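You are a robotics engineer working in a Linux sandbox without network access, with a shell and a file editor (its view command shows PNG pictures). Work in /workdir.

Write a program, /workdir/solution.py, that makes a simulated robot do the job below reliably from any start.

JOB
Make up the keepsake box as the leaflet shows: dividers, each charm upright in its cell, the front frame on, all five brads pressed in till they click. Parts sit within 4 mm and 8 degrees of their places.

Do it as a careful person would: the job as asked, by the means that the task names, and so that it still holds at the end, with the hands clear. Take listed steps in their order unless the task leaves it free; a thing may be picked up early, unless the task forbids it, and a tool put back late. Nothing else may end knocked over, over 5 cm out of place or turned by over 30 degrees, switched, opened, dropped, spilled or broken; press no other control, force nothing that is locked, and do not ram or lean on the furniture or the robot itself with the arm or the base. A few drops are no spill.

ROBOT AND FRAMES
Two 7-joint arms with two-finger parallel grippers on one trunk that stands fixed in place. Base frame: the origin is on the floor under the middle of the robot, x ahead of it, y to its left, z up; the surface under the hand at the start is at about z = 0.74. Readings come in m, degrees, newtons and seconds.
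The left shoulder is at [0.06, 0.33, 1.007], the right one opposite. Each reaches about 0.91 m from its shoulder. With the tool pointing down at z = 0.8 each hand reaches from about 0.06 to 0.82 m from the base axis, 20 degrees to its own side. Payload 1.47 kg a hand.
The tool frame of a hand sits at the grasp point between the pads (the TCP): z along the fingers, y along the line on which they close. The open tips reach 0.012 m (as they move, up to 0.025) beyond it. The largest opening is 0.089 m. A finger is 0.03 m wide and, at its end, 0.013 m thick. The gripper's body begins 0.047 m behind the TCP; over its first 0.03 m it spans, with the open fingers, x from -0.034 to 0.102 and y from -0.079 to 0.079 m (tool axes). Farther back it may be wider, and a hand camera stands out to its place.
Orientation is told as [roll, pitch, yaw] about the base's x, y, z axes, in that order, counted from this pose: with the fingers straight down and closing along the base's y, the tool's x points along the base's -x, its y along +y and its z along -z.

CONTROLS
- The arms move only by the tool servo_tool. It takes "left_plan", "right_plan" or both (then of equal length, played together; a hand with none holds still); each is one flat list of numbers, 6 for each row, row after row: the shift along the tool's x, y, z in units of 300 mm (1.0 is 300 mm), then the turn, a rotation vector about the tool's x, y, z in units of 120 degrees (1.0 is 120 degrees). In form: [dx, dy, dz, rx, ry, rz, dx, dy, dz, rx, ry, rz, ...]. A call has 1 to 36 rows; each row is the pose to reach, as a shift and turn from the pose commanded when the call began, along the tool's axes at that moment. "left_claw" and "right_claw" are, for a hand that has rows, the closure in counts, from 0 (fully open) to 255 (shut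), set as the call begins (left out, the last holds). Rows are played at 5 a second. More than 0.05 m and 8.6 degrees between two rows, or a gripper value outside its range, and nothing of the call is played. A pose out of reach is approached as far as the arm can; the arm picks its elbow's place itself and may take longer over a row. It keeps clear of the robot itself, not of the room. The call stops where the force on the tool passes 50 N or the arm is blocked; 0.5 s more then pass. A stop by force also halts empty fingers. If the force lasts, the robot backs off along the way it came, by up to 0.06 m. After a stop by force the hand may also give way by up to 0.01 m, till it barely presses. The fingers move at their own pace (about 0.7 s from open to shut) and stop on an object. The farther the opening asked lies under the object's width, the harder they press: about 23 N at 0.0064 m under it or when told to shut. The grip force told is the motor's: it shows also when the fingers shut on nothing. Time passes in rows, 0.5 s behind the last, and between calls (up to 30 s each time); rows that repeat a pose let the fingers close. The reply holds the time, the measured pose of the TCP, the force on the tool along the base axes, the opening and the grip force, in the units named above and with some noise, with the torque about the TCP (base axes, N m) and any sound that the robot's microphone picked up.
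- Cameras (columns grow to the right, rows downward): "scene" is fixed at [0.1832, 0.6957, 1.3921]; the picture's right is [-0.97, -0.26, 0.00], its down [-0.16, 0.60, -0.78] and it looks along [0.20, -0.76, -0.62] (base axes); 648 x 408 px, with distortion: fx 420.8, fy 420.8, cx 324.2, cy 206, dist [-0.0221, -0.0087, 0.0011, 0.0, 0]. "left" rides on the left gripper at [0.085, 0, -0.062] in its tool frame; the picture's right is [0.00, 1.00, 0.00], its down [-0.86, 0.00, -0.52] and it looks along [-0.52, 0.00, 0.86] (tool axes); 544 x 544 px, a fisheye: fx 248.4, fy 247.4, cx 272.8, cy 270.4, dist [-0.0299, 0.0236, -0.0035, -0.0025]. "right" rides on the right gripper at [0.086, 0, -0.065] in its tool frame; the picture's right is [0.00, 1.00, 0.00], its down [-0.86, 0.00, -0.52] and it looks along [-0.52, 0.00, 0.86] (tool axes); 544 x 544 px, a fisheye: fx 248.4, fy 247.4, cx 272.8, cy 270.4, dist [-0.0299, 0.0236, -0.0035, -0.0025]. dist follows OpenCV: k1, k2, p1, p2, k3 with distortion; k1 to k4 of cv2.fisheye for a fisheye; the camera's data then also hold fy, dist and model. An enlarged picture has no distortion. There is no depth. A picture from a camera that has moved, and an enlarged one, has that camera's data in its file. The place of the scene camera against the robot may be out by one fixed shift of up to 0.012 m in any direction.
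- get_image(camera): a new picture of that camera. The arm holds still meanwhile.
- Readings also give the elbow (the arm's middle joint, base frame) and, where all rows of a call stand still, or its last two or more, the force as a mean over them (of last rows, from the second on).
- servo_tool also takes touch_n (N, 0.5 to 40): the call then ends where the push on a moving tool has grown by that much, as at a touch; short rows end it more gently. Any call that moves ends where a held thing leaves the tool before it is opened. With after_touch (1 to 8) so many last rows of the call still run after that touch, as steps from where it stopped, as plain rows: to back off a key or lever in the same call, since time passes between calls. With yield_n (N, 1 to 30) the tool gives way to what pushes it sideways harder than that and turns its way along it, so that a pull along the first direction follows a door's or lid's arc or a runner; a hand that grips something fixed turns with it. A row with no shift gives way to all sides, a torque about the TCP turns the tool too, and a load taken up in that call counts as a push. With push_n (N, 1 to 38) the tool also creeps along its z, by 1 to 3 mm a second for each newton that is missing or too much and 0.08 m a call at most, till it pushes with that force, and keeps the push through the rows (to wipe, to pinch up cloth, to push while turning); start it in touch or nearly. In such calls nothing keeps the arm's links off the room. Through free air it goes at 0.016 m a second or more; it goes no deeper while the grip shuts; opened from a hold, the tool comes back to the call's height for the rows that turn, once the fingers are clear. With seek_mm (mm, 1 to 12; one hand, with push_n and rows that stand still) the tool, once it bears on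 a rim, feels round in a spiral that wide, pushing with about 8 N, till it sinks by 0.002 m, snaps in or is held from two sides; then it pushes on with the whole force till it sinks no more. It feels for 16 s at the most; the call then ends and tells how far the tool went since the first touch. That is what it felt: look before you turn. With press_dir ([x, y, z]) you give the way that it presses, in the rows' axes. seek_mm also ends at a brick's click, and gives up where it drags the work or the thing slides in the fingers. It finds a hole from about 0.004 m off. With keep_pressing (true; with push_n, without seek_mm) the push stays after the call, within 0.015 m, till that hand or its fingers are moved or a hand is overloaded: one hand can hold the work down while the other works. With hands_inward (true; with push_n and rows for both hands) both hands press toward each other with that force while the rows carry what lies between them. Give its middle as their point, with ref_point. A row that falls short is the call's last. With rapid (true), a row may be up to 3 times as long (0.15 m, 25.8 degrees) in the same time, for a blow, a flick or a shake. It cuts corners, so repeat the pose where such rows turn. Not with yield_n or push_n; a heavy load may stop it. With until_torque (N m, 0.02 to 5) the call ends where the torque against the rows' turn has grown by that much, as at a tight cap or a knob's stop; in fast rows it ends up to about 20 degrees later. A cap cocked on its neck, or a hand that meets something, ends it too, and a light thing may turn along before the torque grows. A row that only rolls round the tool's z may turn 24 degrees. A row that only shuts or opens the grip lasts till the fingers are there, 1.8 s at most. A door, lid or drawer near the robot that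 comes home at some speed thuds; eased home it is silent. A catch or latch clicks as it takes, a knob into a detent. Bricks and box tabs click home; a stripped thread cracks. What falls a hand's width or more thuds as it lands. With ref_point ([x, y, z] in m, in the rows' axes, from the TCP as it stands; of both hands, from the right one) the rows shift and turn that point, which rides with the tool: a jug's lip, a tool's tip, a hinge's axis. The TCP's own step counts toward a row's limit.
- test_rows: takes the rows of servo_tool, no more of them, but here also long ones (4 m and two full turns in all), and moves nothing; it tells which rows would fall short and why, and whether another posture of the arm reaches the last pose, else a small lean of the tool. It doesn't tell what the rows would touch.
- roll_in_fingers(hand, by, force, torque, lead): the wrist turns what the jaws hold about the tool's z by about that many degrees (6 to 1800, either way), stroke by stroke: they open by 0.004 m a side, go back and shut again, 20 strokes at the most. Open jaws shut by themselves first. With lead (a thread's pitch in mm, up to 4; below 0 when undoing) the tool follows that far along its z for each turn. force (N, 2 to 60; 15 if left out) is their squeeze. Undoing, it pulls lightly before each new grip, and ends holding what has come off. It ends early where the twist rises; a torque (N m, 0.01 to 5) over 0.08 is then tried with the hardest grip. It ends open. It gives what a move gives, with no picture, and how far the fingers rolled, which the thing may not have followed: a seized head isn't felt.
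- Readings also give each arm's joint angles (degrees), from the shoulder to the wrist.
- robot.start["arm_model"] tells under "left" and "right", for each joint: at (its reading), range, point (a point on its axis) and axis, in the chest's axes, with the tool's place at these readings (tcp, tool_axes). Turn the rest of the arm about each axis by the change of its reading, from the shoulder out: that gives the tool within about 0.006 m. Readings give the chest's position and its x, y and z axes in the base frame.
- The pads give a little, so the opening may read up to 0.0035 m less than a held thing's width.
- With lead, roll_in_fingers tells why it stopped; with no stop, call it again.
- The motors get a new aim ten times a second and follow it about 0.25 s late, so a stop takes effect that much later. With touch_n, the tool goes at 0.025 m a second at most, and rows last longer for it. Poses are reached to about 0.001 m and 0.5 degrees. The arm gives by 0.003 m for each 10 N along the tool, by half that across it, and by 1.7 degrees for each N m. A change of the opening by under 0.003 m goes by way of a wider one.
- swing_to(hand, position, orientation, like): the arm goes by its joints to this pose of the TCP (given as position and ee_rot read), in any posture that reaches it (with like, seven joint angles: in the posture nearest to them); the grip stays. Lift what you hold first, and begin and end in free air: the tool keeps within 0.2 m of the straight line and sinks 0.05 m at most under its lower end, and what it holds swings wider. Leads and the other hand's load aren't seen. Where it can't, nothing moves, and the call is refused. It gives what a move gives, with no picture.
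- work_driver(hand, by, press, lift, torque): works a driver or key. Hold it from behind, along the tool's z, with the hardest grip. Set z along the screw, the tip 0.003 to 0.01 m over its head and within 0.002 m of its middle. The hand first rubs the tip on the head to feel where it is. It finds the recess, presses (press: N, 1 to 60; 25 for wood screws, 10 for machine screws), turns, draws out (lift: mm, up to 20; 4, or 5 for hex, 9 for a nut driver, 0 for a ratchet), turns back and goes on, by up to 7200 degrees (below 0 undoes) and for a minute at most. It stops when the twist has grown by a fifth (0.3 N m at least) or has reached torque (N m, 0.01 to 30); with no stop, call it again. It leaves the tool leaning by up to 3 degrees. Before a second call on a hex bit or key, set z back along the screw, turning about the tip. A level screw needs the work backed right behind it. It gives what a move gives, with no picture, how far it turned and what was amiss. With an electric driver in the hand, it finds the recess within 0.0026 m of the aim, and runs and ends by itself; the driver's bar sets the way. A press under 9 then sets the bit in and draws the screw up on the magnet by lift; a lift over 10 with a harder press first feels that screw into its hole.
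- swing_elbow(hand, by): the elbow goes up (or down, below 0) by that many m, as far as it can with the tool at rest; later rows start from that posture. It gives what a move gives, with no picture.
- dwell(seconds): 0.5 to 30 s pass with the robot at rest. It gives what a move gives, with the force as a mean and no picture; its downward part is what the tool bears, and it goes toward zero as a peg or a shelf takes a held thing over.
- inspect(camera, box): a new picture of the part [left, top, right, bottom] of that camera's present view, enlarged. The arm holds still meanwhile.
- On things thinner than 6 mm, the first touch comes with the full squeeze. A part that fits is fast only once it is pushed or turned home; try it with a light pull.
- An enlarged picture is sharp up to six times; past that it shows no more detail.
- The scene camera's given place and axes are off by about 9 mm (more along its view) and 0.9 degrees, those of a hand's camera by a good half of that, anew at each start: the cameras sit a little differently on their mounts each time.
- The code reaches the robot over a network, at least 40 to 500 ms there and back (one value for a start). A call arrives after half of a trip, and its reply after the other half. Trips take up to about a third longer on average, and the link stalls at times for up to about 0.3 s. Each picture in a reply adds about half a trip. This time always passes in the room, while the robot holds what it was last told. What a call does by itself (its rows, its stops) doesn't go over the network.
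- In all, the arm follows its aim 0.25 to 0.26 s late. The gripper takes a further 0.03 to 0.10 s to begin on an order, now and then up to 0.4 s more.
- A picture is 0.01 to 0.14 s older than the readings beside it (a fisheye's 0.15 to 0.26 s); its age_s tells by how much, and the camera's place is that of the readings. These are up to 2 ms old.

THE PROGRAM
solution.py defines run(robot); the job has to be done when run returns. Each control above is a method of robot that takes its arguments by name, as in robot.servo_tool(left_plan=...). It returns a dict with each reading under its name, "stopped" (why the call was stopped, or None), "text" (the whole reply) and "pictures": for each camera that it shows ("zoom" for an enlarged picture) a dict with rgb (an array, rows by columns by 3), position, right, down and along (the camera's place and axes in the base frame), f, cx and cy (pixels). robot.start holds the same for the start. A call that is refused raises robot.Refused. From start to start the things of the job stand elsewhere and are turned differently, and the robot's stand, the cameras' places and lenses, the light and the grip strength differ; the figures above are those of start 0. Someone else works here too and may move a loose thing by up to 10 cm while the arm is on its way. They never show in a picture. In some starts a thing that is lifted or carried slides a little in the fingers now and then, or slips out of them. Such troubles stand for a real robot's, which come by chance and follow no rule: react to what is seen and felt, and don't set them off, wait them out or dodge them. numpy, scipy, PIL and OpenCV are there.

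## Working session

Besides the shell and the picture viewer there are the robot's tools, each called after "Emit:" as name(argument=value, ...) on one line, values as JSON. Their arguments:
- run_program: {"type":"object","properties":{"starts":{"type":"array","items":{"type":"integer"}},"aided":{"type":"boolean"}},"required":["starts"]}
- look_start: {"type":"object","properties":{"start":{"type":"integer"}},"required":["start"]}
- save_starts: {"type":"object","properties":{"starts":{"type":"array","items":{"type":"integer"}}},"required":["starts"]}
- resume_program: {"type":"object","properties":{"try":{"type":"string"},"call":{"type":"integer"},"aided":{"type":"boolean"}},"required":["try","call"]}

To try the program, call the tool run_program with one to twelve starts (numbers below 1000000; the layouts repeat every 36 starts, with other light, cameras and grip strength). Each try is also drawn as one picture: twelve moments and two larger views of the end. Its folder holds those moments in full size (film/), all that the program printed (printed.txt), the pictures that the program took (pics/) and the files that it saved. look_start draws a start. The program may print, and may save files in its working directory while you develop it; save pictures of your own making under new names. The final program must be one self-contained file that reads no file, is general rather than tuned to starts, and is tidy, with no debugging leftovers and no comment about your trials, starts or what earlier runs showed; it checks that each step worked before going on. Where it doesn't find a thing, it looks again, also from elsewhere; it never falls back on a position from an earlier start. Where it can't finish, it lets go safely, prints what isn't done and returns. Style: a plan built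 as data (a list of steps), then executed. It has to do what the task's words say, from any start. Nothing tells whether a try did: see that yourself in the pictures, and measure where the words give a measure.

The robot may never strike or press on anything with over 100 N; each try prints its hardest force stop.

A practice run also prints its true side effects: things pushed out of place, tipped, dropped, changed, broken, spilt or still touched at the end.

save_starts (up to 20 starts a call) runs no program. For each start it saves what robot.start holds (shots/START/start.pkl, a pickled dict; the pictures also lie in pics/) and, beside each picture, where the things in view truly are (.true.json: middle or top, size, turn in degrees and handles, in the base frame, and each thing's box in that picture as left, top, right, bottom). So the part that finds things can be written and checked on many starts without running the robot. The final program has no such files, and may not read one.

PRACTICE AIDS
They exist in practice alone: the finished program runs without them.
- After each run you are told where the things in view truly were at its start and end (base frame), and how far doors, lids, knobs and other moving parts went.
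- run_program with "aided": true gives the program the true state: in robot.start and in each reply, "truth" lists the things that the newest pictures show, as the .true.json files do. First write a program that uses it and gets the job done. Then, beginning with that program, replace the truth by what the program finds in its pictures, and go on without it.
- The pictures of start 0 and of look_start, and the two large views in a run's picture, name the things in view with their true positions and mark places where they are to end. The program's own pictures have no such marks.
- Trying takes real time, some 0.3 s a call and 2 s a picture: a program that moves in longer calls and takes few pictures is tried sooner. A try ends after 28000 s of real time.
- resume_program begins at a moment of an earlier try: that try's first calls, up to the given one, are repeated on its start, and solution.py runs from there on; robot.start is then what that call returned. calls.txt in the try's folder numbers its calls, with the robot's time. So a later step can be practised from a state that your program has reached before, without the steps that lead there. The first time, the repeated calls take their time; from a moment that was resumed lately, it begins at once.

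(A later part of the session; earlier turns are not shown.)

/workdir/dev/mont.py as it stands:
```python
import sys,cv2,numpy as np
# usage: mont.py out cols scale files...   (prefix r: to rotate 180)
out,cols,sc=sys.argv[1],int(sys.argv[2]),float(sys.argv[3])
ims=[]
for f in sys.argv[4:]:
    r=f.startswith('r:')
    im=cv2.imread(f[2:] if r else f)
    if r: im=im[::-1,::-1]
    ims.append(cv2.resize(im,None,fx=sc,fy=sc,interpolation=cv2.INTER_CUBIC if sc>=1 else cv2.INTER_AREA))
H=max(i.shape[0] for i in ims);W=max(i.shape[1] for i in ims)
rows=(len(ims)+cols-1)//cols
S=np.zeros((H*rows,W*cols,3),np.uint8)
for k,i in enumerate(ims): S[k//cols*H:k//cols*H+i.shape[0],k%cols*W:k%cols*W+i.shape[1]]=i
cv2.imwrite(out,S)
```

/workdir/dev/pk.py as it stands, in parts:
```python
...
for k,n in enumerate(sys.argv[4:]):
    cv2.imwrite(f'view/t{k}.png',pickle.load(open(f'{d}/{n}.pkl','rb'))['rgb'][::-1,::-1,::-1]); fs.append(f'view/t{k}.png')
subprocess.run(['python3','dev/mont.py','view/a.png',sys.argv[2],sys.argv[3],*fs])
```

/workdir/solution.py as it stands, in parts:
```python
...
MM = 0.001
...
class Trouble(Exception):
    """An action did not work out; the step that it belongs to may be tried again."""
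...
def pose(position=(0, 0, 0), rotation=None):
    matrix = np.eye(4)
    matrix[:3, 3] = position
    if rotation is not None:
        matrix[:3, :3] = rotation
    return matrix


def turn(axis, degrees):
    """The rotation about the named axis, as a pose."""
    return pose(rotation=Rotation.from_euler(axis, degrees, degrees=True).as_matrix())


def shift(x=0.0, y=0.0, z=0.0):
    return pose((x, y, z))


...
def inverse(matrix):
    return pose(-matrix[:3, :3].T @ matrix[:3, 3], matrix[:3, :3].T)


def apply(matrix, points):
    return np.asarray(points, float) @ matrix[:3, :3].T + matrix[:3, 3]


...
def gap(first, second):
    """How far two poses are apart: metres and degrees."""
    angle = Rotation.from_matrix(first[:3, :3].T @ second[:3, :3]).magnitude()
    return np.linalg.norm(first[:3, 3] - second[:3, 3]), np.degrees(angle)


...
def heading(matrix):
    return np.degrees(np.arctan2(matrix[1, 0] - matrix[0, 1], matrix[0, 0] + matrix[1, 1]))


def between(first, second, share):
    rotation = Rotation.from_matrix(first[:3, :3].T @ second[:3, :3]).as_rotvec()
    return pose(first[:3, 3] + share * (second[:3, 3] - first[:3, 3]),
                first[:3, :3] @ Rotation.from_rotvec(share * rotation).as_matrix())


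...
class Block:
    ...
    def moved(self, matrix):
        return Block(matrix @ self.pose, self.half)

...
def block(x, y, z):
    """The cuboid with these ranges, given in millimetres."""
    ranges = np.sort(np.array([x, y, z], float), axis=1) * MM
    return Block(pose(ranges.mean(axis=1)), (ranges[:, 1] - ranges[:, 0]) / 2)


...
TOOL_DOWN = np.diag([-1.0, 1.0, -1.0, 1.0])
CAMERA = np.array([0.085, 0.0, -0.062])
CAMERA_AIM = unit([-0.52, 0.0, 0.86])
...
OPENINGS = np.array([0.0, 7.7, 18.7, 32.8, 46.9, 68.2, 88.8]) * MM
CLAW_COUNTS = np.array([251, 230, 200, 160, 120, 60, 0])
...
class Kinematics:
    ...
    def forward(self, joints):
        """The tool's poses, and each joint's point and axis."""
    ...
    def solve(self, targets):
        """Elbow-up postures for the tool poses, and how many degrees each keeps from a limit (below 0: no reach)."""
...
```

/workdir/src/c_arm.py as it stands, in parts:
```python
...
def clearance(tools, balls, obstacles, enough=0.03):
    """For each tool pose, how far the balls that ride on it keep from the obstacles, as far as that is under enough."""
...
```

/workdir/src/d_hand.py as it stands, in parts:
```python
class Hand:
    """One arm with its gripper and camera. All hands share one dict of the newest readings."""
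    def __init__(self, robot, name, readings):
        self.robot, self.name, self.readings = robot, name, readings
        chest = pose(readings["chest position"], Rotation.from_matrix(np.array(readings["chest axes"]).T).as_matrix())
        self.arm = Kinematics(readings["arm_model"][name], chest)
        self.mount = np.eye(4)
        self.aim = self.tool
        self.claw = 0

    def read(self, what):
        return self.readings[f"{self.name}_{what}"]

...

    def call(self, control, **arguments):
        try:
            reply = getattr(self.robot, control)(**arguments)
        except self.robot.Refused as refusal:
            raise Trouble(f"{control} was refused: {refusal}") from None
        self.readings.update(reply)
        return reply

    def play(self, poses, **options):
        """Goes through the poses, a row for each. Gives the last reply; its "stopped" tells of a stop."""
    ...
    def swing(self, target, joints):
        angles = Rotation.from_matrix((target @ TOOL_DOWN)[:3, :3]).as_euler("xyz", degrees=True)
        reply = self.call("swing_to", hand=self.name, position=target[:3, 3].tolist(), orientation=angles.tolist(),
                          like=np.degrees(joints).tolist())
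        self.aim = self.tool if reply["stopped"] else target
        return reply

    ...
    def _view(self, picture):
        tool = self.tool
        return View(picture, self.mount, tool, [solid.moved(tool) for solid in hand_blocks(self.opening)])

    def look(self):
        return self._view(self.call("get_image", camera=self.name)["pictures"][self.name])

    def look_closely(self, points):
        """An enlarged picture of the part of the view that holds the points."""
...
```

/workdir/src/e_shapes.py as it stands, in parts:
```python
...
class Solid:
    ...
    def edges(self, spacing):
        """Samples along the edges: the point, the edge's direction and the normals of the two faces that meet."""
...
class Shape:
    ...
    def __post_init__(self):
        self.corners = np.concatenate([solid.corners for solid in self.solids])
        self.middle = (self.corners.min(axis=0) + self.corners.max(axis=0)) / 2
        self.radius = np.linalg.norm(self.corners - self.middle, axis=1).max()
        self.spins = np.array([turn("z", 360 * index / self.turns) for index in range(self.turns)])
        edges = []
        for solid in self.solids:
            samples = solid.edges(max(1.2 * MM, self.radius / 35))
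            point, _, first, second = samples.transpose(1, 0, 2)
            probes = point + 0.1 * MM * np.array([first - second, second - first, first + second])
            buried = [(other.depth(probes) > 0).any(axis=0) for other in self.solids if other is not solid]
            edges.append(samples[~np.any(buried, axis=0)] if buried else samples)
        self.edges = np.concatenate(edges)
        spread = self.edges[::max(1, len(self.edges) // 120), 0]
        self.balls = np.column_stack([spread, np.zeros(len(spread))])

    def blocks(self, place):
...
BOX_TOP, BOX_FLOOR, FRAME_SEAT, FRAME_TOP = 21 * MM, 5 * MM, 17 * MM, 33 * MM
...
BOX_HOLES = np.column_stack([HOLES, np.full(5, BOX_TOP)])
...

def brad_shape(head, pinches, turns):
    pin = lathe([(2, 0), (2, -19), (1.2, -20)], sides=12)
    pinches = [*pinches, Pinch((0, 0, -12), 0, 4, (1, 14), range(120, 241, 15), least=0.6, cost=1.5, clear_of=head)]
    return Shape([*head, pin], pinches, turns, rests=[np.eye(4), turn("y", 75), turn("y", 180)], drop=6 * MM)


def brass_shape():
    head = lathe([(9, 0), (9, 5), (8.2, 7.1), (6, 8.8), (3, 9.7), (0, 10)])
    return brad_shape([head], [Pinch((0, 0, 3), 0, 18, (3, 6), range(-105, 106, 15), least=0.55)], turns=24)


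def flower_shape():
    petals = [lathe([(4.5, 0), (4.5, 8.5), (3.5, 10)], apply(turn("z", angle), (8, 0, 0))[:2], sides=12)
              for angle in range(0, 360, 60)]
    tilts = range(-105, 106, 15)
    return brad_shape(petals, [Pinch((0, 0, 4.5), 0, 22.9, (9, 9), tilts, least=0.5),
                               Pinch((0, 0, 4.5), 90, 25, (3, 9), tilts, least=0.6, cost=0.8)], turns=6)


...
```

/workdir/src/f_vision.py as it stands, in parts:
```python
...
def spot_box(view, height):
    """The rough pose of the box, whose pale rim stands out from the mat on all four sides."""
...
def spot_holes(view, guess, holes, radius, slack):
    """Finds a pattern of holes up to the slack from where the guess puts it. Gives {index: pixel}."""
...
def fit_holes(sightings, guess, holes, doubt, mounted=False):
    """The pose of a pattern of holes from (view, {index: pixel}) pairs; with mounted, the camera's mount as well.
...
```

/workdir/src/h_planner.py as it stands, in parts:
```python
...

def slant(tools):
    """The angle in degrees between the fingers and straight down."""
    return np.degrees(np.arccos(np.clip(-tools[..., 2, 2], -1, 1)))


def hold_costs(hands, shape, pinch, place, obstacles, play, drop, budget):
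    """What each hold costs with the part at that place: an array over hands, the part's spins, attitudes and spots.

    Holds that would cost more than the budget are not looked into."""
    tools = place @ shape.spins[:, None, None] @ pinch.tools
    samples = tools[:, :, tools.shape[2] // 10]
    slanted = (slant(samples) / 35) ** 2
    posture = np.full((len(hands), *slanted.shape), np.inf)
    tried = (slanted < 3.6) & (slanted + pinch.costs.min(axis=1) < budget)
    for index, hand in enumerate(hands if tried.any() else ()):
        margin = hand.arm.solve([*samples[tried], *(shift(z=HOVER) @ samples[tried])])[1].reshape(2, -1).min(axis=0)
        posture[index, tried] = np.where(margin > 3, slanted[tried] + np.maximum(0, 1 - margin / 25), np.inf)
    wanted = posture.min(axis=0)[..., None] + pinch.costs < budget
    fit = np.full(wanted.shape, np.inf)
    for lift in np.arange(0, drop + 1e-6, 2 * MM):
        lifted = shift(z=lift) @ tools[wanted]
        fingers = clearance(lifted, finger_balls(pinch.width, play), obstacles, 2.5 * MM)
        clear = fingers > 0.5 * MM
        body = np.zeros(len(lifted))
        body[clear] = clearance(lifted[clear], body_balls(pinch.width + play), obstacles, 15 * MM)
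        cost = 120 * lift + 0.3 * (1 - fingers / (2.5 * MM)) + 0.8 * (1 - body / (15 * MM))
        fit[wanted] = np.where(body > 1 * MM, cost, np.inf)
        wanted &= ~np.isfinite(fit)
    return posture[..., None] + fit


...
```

```bash
cd /workdir; python3 - <<'E'
s=open('src/e_shapes.py').read()
s=s.replace("def brad_shape(head","BRAD_TILTS = (-10, -5, 5, 10, *range(-105, 106, 15))\n\n\ndef brad_shape(head")
s=s.replace("(3, 6), range(-105, 106, 15), least=0.55)","(3, 6), BRAD_TILTS, least=0.55)")
s=s.replace("    tilts = range(-105, 106, 15)\n","").replace("(9, 9), tilts,","(9, 9), BRAD_TILTS,").replace("(3, 9), tilts,","(3, 9), BRAD_TILTS,")
open('src/e_shapes.py','w').write(s)
E
cat > src/g_room.py <<'E'
# ------------------------------------------------------------------------------------------------------ getting about

ATTITUDES = np.array([turn("z", way) @ turn("y", tilt) @ turn("z", yaw - way) @ TOOL_DOWN for tilt in (0, 14, 28)
                      for way in (range(0, 360, 45) if tilt else [0]) for yaw in range(0, 360, 30)])


def furniture(box):
    """The table, the mat, the wall and, with room to spare, the leaflet that leans behind the box."""
    leaflet = block((0, 60), (-195, 255), (0, 305)).moved(shift(0.132, 0, -0.009) @ turn("y", 28))
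    solids = [block((-240, 360), (-1500, 600), (-60, -9)), block((-211, 112), (-360, 362), (-9, 0)),
              block((350, 500), (-1500, 1500), (-60, 1500)), leaflet]
    return [solid.moved(box) for solid in solids]


def slant(tools):
    """The angle in degrees between the fingers and straight down."""
    return np.degrees(np.arccos(np.clip(-tools[..., 2, 2], -1, 1)))


def viewpoint(hand, point, distance, obstacles, earlier=(), leaning=False):
    """The cost and the tool pose of the handiest look at the point from a side that the earlier tool poses lack."""
    tools = ATTITUDES.copy()
    tools[:, :3, 3] = point - tools[:, :3, :3] @ (CAMERA + CAMERA_AIM * distance)
    joints, margin = hand.arm.solve(tools)
    steepness = np.degrees(np.arccos(-(tools[:, :3, :3] @ CAMERA_AIM)[:, 2]))
    cost = np.abs(joints - hand.joints).max(axis=1) / 4 + ((steepness - 22) / 22) ** 2
    cost += (slant(tools) / 40) ** 2 * (not leaning) + np.maximum(0, 1 - margin / 20)
    for other in earlier:
        apart = np.degrees(np.arccos(np.clip((tools[:, :3, :3] * other[:3, :3]).sum(axis=1), -1, 1)))
        cost += 3 * np.maximum(0, 1 - apart[:, 0] / 80) + 4 * leaning * np.maximum(0, 1 - apart[:, 2] / 40)
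    free = (margin > 4) & (clearance(tools, hand.balls(), obstacles) > 0.02)
    cost = np.where(free, cost, np.inf)
    return cost.min(), tools[cost.argmin()]


def joint_way(arm, first, last):
    shares = np.linspace(0, 1, 41)
    return shares, arm.forward(first + shares[:, None] * (last - first))[0]


def stays_clear(poses, balls, obstacles, margin):
    """Whether a way keeps the margin; near its ends it need keep no more than the ends do."""
    room = clearance(poses, balls, obstacles, margin)
    needed = np.interp(np.linspace(0, 1, len(poses)), (0, 0.2, 0.8, 1), (room[0], margin, margin, room[-1]))
    return (room >= needed - 2 * MM).all()


def route(arm, start, goal, balls, obstacles, margin):
    """Rows that lead from one tool pose to another, in reach and clear of the obstacles; None if there are none."""
    shares, poses = joint_way(arm, *arm.solve([start, goal])[0])
    for end, index, weight in ((start, 0, 1 - shares), (goal, -1, shares)):
        error = Rotation.from_matrix(end[:3, :3] @ poses[index, :3, :3].T).as_rotvec()
        poses[:, :3, :3] = Rotation.from_rotvec(weight[:, None] * error).as_matrix() @ poses[:, :3, :3]
    flat = np.array([start[:2, 3], goal[:2, 3]]) - arm.shoulder[:2]
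    radius = np.interp(shares, (0, 1), np.linalg.norm(flat, axis=1))
    bearing = np.interp(shares, (0, 1), np.arctan2(flat[:, 1], flat[:, 0]))
    height = np.interp(shares, (0, 1), (start[2, 3], goal[2, 3]))
    bulge = np.minimum(1, 6 * np.minimum(shares, 1 - shares))
    detours = itertools.product((0, 0.03, 0.07, 0.12, 0.2, -0.04, -0.1), (0, 0.015, 0.04, 0.08, 0.15))
    for inward, lift in sorted(detours, key=lambda detour: abs(detour[0]) + 3 * detour[1]):
        poses[:, 0, 3] = arm.shoulder[0] + (radius - inward * bulge) * np.cos(bearing)
        poses[:, 1, 3] = arm.shoulder[1] + (radius - inward * bulge) * np.sin(bearing)
        poses[:, 2, 3] = height + lift * bulge
        if stays_clear(poses, balls, obstacles, margin) and (arm.solve(poses[3:-3:2])[1] > 0).all():
            return paced(poses)
    return None


def paced(poses, pace=0.038, turn_pace=7.8):
    """The same way in rows of even effort."""
    steps = [gap(a, b) for a, b in zip(poses, poses[1:])]
    effort = np.cumsum([0] + [max(distance / pace, angle / turn_pace, 1e-6) for distance, angle in steps])
    places = np.interp(np.linspace(0, effort[-1], int(effort[-1]) + 2)[1:], effort, np.arange(len(poses)))
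    return [between(poses[int(place)], poses[min(int(place) + 1, len(poses) - 1)], place % 1) for place in places]


def travel(hand, goal, obstacles):
    """Takes the hand, and what it holds, to a tool pose through free air."""
    balls = hand.balls()
    joints = hand.arm.solve([goal])[0][0]
    far = np.abs(joints - hand.joints).max() > np.radians(15)
    if far and hand.load is None and stays_clear(joint_way(hand.arm, hand.joints, joints)[1], balls, obstacles, 0.03):
        hand.swing(goal, joints)
    else:
        rows = route(hand.arm, hand.aim, goal, balls, obstacles, 0.012)
        if rows is None:
            raise Trouble("there is no clear way for the arm")
        hand.play(rows + [goal])
    distance, angle = gap(hand.tool, goal)
    if distance > 6 * MM or angle > 3:
        raise Trouble(f"the {hand.name} hand did not get to where it was sent ({hand.readings['stopped']})")


E
python3 - <<'E'
s=open('/workdir/src/h_planner.py').read()
a=s.index('def slant'); b=s.index('def hold_costs')
open('/workdir/src/h_planner.py','w').write(s[:a]+s[b:])
s=open('/workdir/src/d_hand.py').read()
s=s.replace("        self.claw = 0\n","        self.claw = 0\n        self.load = None\n",1)
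s=s.replace('''    def call(self''','''    def balls(self):
        """Balls in the tool frame that stand for the hand, at its present and its ordered opening, and for its load."""
        ordered = np.interp(self.claw, CLAW_COUNTS[::-1], OPENINGS[::-1]) if self.load is None else self.opening
        groups = [balls(width) for width in {self.opening, ordered} for balls in (finger_balls, body_balls)]
        if self.load is not None:
            shape, held = self.load
            groups.append(np.column_stack([apply(held, shape.outline), np.zeros(len(shape.outline))]))
        return np.concatenate(groups)

    def call(self''',1)
open('/workdir/src/d_hand.py','w').write(s)
s=open('/workdir/src/e_shapes.py').read()
s=s.replace('''        spread = self.edges[::max(1, len(self.edges) // 120), 0]
        self.balls = np.column_stack([spread, np.zeros(len(spread))])
''','''        self.outline = self.edges[::max(1, len(self.edges) // 120), 0]
''')
open('/workdir/src/e_shapes.py','w').write(s)
E
cat > dev/data1.py <<'E'
import pickle,json,glob
def save(v,name,**k):
    pickle.dump(dict(picture=v.picture,tool=v.tool,mount=inverse(v.given)@v.pose,opening=0.0888,**k),open(name+'.pkl','wb'))
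def run(robot):
    np.set_printoptions(precision=4,suppress=True,linewidth=150)
    rd=dict(robot.start); hands=[Hand(robot,n,rd) for n in ('left','right')]; L,R=hands
    T={}
    def note():
        for t in rd.get('truth',[]): T[(t['name'],tuple(t['centre']))]=t
    note()
    box,_=spot_box(L._view(robot.start['pictures']['left']),0.749)
    furn=furniture(shift(*box[:3,3]))+[block((-230,120),(-450,400),(0,35)).moved(shift(*box[:3,3]))]
    park={'left':pose((0.32,0.58,1.05))@turn('z',90)@TOOL_DOWN,'right':pose((0.32,-0.55,1.05))@turn('z',90)@TOOL_DOWN}
    def go(h,point,dist,earlier=(),leaning=False):
        c,t=viewpoint(h,point,dist,furn,earlier,leaning)
        if not np.isfinite(c): print('no viewpoint',point); return None
        travel(h,t,furn); h.play([h.aim]); return t
    travel(R,park['right'],furn)
    for h in hands:
        sight=[];tools=[]
        for k,dist in enumerate((0.29,0.24,0.24,0.26)):
            tools.append(go(h,apply(box,[0,0,BOX_TOP]),dist,tools,k>0))
            if k==0:
                v=h.look(); save(v,f'{h.name}_calw'); box,sc=spot_box(v,0.749)
            v=h.look_closely(apply(box,BOX_HOLES*[1.25,1.25,1])); save(v,f'{h.name}_cal{k}')
            opts=[box@turn('z',a) for a in ((0,90,180,270) if k==0 else (0,))]
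            fs=[spot_holes(v,b,BOX_HOLES,2.3*MM,0.02) for b in opts]
            i=int(np.argmax([len(f) for f in fs])); box=opts[i]; sight.append((v,fs[i]))
            box,h.mount,mis=fit_holes(sight,box,BOX_HOLES,[.02,.02,.01,.005,.005,.2],True)
            print(h.name,k,'slant %.0f'%slant(tools[-1]),[len(f) for f in fs],box[:3,3],'%.2f'%heading(box),h.mount[:3,3]*1000,'mis %.2f'%(mis*1000),rd['time'])
        pickle.dump(dict(box=box,mount=h.mount),open(f'{h.name}_cal.pk','wb'))
        pts=[(-0.1,0.24),(-0.13,0.0)] if h is L else [(-0.1,-0.3),(0.12,-0.28)]
        for k,p in enumerate(pts):
            if go(h,apply(box,[*p,0]),0.3) is not None: save(h.look(),f'{h.name}_survey{k}'); note()
        if h is L:
            todo=[('frame',apply(box,[0.005,0.243,0.01]),0.26,0.13)]+[(f'strip{k}',apply(box,[-0.15,0.241+y,0.02]),0.17,0.055) for k,y in enumerate((-0.085,0,0.085))]
            todo+=[('short',np.array(t['centre']),0.2,0.085) for t in T.values() if t['name']=='short divider'][:1]
        else:
            todo=[('long',np.array(t['centre']),0.2,0.095) for t in T.values() if t['name']=='long divider'][:1]
            todo+=[(t['name'].split()[0],np.array(t['centre']),0.18,0.042) for t in T.values() if 'mount' in t['name']]
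        for nm,p,dist,rad in todo:
            tools=[]
            for k in range(2):
                try: t=go(h,p,dist,tools)
                except Trouble as e: print('trouble',nm,e); continue
                if t is None: continue
                tools.append(t)
                save(h.look_closely(p+rad*np.array([[1,0,0],[-1,0,0],[0,1,0],[0,-1,0],[.7,.7,0],[.7,-.7,0],[-.7,.7,0],[-.7,-.7,0]])),f'{nm}_{k}',point=p,truth=rd.get('truth')); note()
        if h is L:
            lf=apply(box,[0.21,0.03,0.11]); 
            t=pose(lf-np.array([0.25,0,-0.2]))@turn('y',-15)@TOOL_DOWN
            try:
                travel(h,t,furn); h.play([h.aim]); save(h.look(),'leafw')
                save(h.look_closely(apply(box,[[0.15,-0.18,0],[0.15,0.05,0],[0.19,-0.18,0.08],[0.19,0.05,0.08]])),'leaf')
            except Trouble as e: print('trouble leaf',e)
            travel(L,park['left'],furn)
    pickle.dump(list(T.values()),open('truth.pk','wb')); print('time',rd['time'])
E
cat > dev/build.sh <<'E'
#!/bin/bash
# build.sh [extra files]: concatenates the modules (and dev overlays) into solution.py
cd /workdir; cat src/[a-y]_*.py "$@" > solution.py; python3 -c "import ast;ast.parse(open('solution.py').read())"
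E
chmod +x dev/build.sh; dev/build.sh dev/data1.py
```

```text
(no output)
```

Emit:
run_program(starts=[14], aided=true)

```text
start 14: the program ran to its end; ended at 167 s after 128 calls; force stops 0; side effects: none; picture: runs/011_start14/film.png
truly, at the start (base frame, m): long divider middle [0.499, -0.18, 0.756], turned -90.0 degrees; long divider middle [0.457, -0.18, 0.756], turned -90.0 degrees; short divider middle [0.499, 0.055, 0.756], turned -90.0 degrees; short divider middle [0.457, 0.055, 0.756], turned -90.0 degrees; blue snowflake mount middle [0.613, -0.259, 0.762], turned 157.0 degrees; yellow balloon mount middle [0.484, -0.379, 0.753], turned 169.0 degrees; green bird mount middle [0.719, -0.153, 0.762], turned -133.0 degrees; pink cat mount middle [0.782, -0.313, 0.753], turned 80.0 degrees; red heart mount middle [0.637, -0.113, 0.762], turned -178.0 degrees; cream birdcage mount middle [0.894, -0.18, 0.753], turned -154.0 degrees; teal key mount middle [0.562, -0.169, 0.762], turned -115.0 degrees; purple flower mount middle [0.628, -0.409, 0.753], turned 107.0 degrees; orange camera mount middle [0.704, -0.369, 0.753], turned 45.0 degrees; front frame middle [0.643, 0.298, 0.757], turned -90.0 degrees; brass brad middle [0.481, 0.39, 0.766], turned -90.0 degrees; brass brad middle [0.481, 0.343, 0.766], turned -90.0 degrees
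truly, at the end (base frame, m): long divider middle [0.499, -0.18, 0.756], turned -90.0 degrees; long divider middle [0.457, -0.18, 0.756], turned -90.0 degrees; short divider middle [0.499, 0.055, 0.756], turned -90.0 degrees; short divider middle [0.457, 0.055, 0.756], turned -90.0 degrees; blue snowflake mount middle [0.613, -0.259, 0.762], turned 157.0 degrees; yellow balloon mount middle [0.484, -0.379, 0.753], turned 169.0 degrees; green bird mount middle [0.719, -0.153, 0.762], turned -133.0 degrees; pink cat mount middle [0.782, -0.313, 0.753], turned 80.0 degrees; red heart mount middle [0.637, -0.113, 0.762], turned -178.0 degrees; cream birdcage mount middle [0.894, -0.18, 0.753], turned -154.0 degrees; teal key mount middle [0.562, -0.169, 0.762], turned -115.0 degrees; purple flower mount middle [0.628, -0.409, 0.753], turned 107.0 degrees; orange camera mount middle [0.704, -0.369, 0.753], turned 45.0 degrees; front frame middle [0.643, 0.298, 0.757], turned -90.0 degrees; brass brad middle [0.481, 0.39, 0.766], turned -90.0 degrees; brass brad middle [0.481, 0.343, 0.766], turned -90.0 degrees
left 0 slant 0 [5, 3, 4, 4] [0.6361 0.0535 0.7522] -0.21 [-0.2428 -0.8658  4.8187] mis 0.03 8.4
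left 1 slant 28 [5] [0.6368 0.0542 0.7523] -0.07 [ 0.0172 -0.2784  5.09  ] mis 0.04 14.6
left 2 slant 28 [5] [0.6379 0.0544 0.749 ] -0.51 [ 0.1416 -0.1891  8.6385] mis 0.07 20.7
left 3 slant 14 [5] [0.638  0.0543 0.7492] -0.07 [-0.0913 -0.6772  8.4269] mis 0.16 24.4
right 0 slant 14 [5, 2, 4, 2] [0.6365 0.0591 0.7475] 0.67 [-1.8608  0.2016 -1.8684] mis 0.07 81.2
right 1 slant 28 [5] [0.6384 0.0547 0.7478] 0.15 [ 1.3889 -1.9915 -4.377 ] mis 0.06 87.0
right 2 slant 28 [5] [0.6378 0.0547 0.749 ] 0.10 [ 1.677  -0.9347 -5.2253] mis 0.08 92.2
right 3 slant 28 [5] [0.6378 0.0547 0.749 ] 0.09 [ 1.6198 -1.1094 -5.182 ] mis 0.10 96.6
no viewpoint [ 0.894 -0.18   0.753]
no viewpoint [ 0.894 -0.18   0.753]
time 166.2
```

```bash
cd /workdir; cat > dev/pv.py <<'E'
import sys,pickle,cv2,subprocess
# pv.py cols scale files(.pkl)...
fs=[]
for k,n in enumerate(sys.argv[3:]):
    d=pickle.load(open(n,'rb')); im=d.get('picture',d)['rgb'][::-1,::-1,::-1].copy()
    cv2.putText(im,'/'.join(n.split('/')[-2:])[4:-4],(4,24),0,0.8,(0,0,255),2)
    cv2.imwrite(f'view/t{k}.png',im); fs.append(f'view/t{k}.png')
subprocess.run(['python3','dev/mont.py','view/a.png',sys.argv[1],sys.argv[2],*fs])
E
d=runs/011_start14; python3 dev/pv.py 4 0.7 $d/left_cal{w,1,2,3}.pkl $d/{left,right}_survey{0,1}.pkl $d/leaf{w,}.pkl $d/strip1_{0,1}.pkl
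```

```text
(no output)
```

View /workdir/view/a.png

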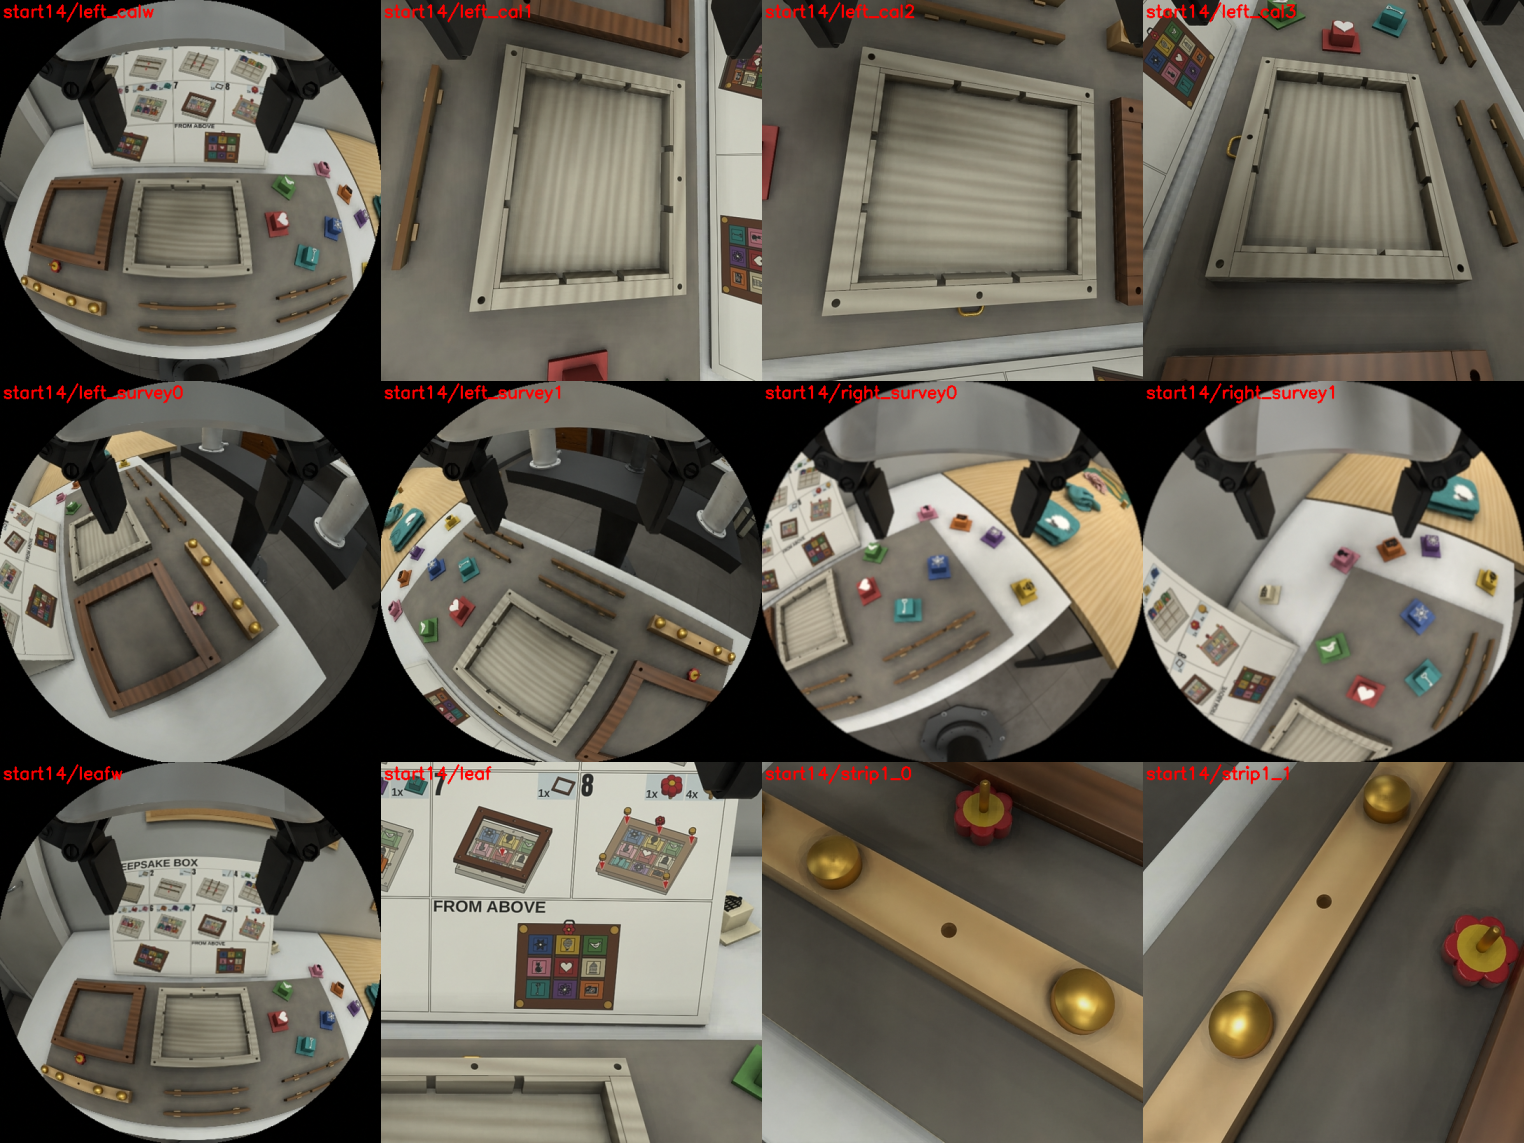

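```bash
cd /workdir; sed -i 's/for tilt in (0, 14, 28)$/for tilt in (0, 14, 28, 40)/' src/g_room.py; dev/build.sh dev/data1.py
```

```text
(no output)
```

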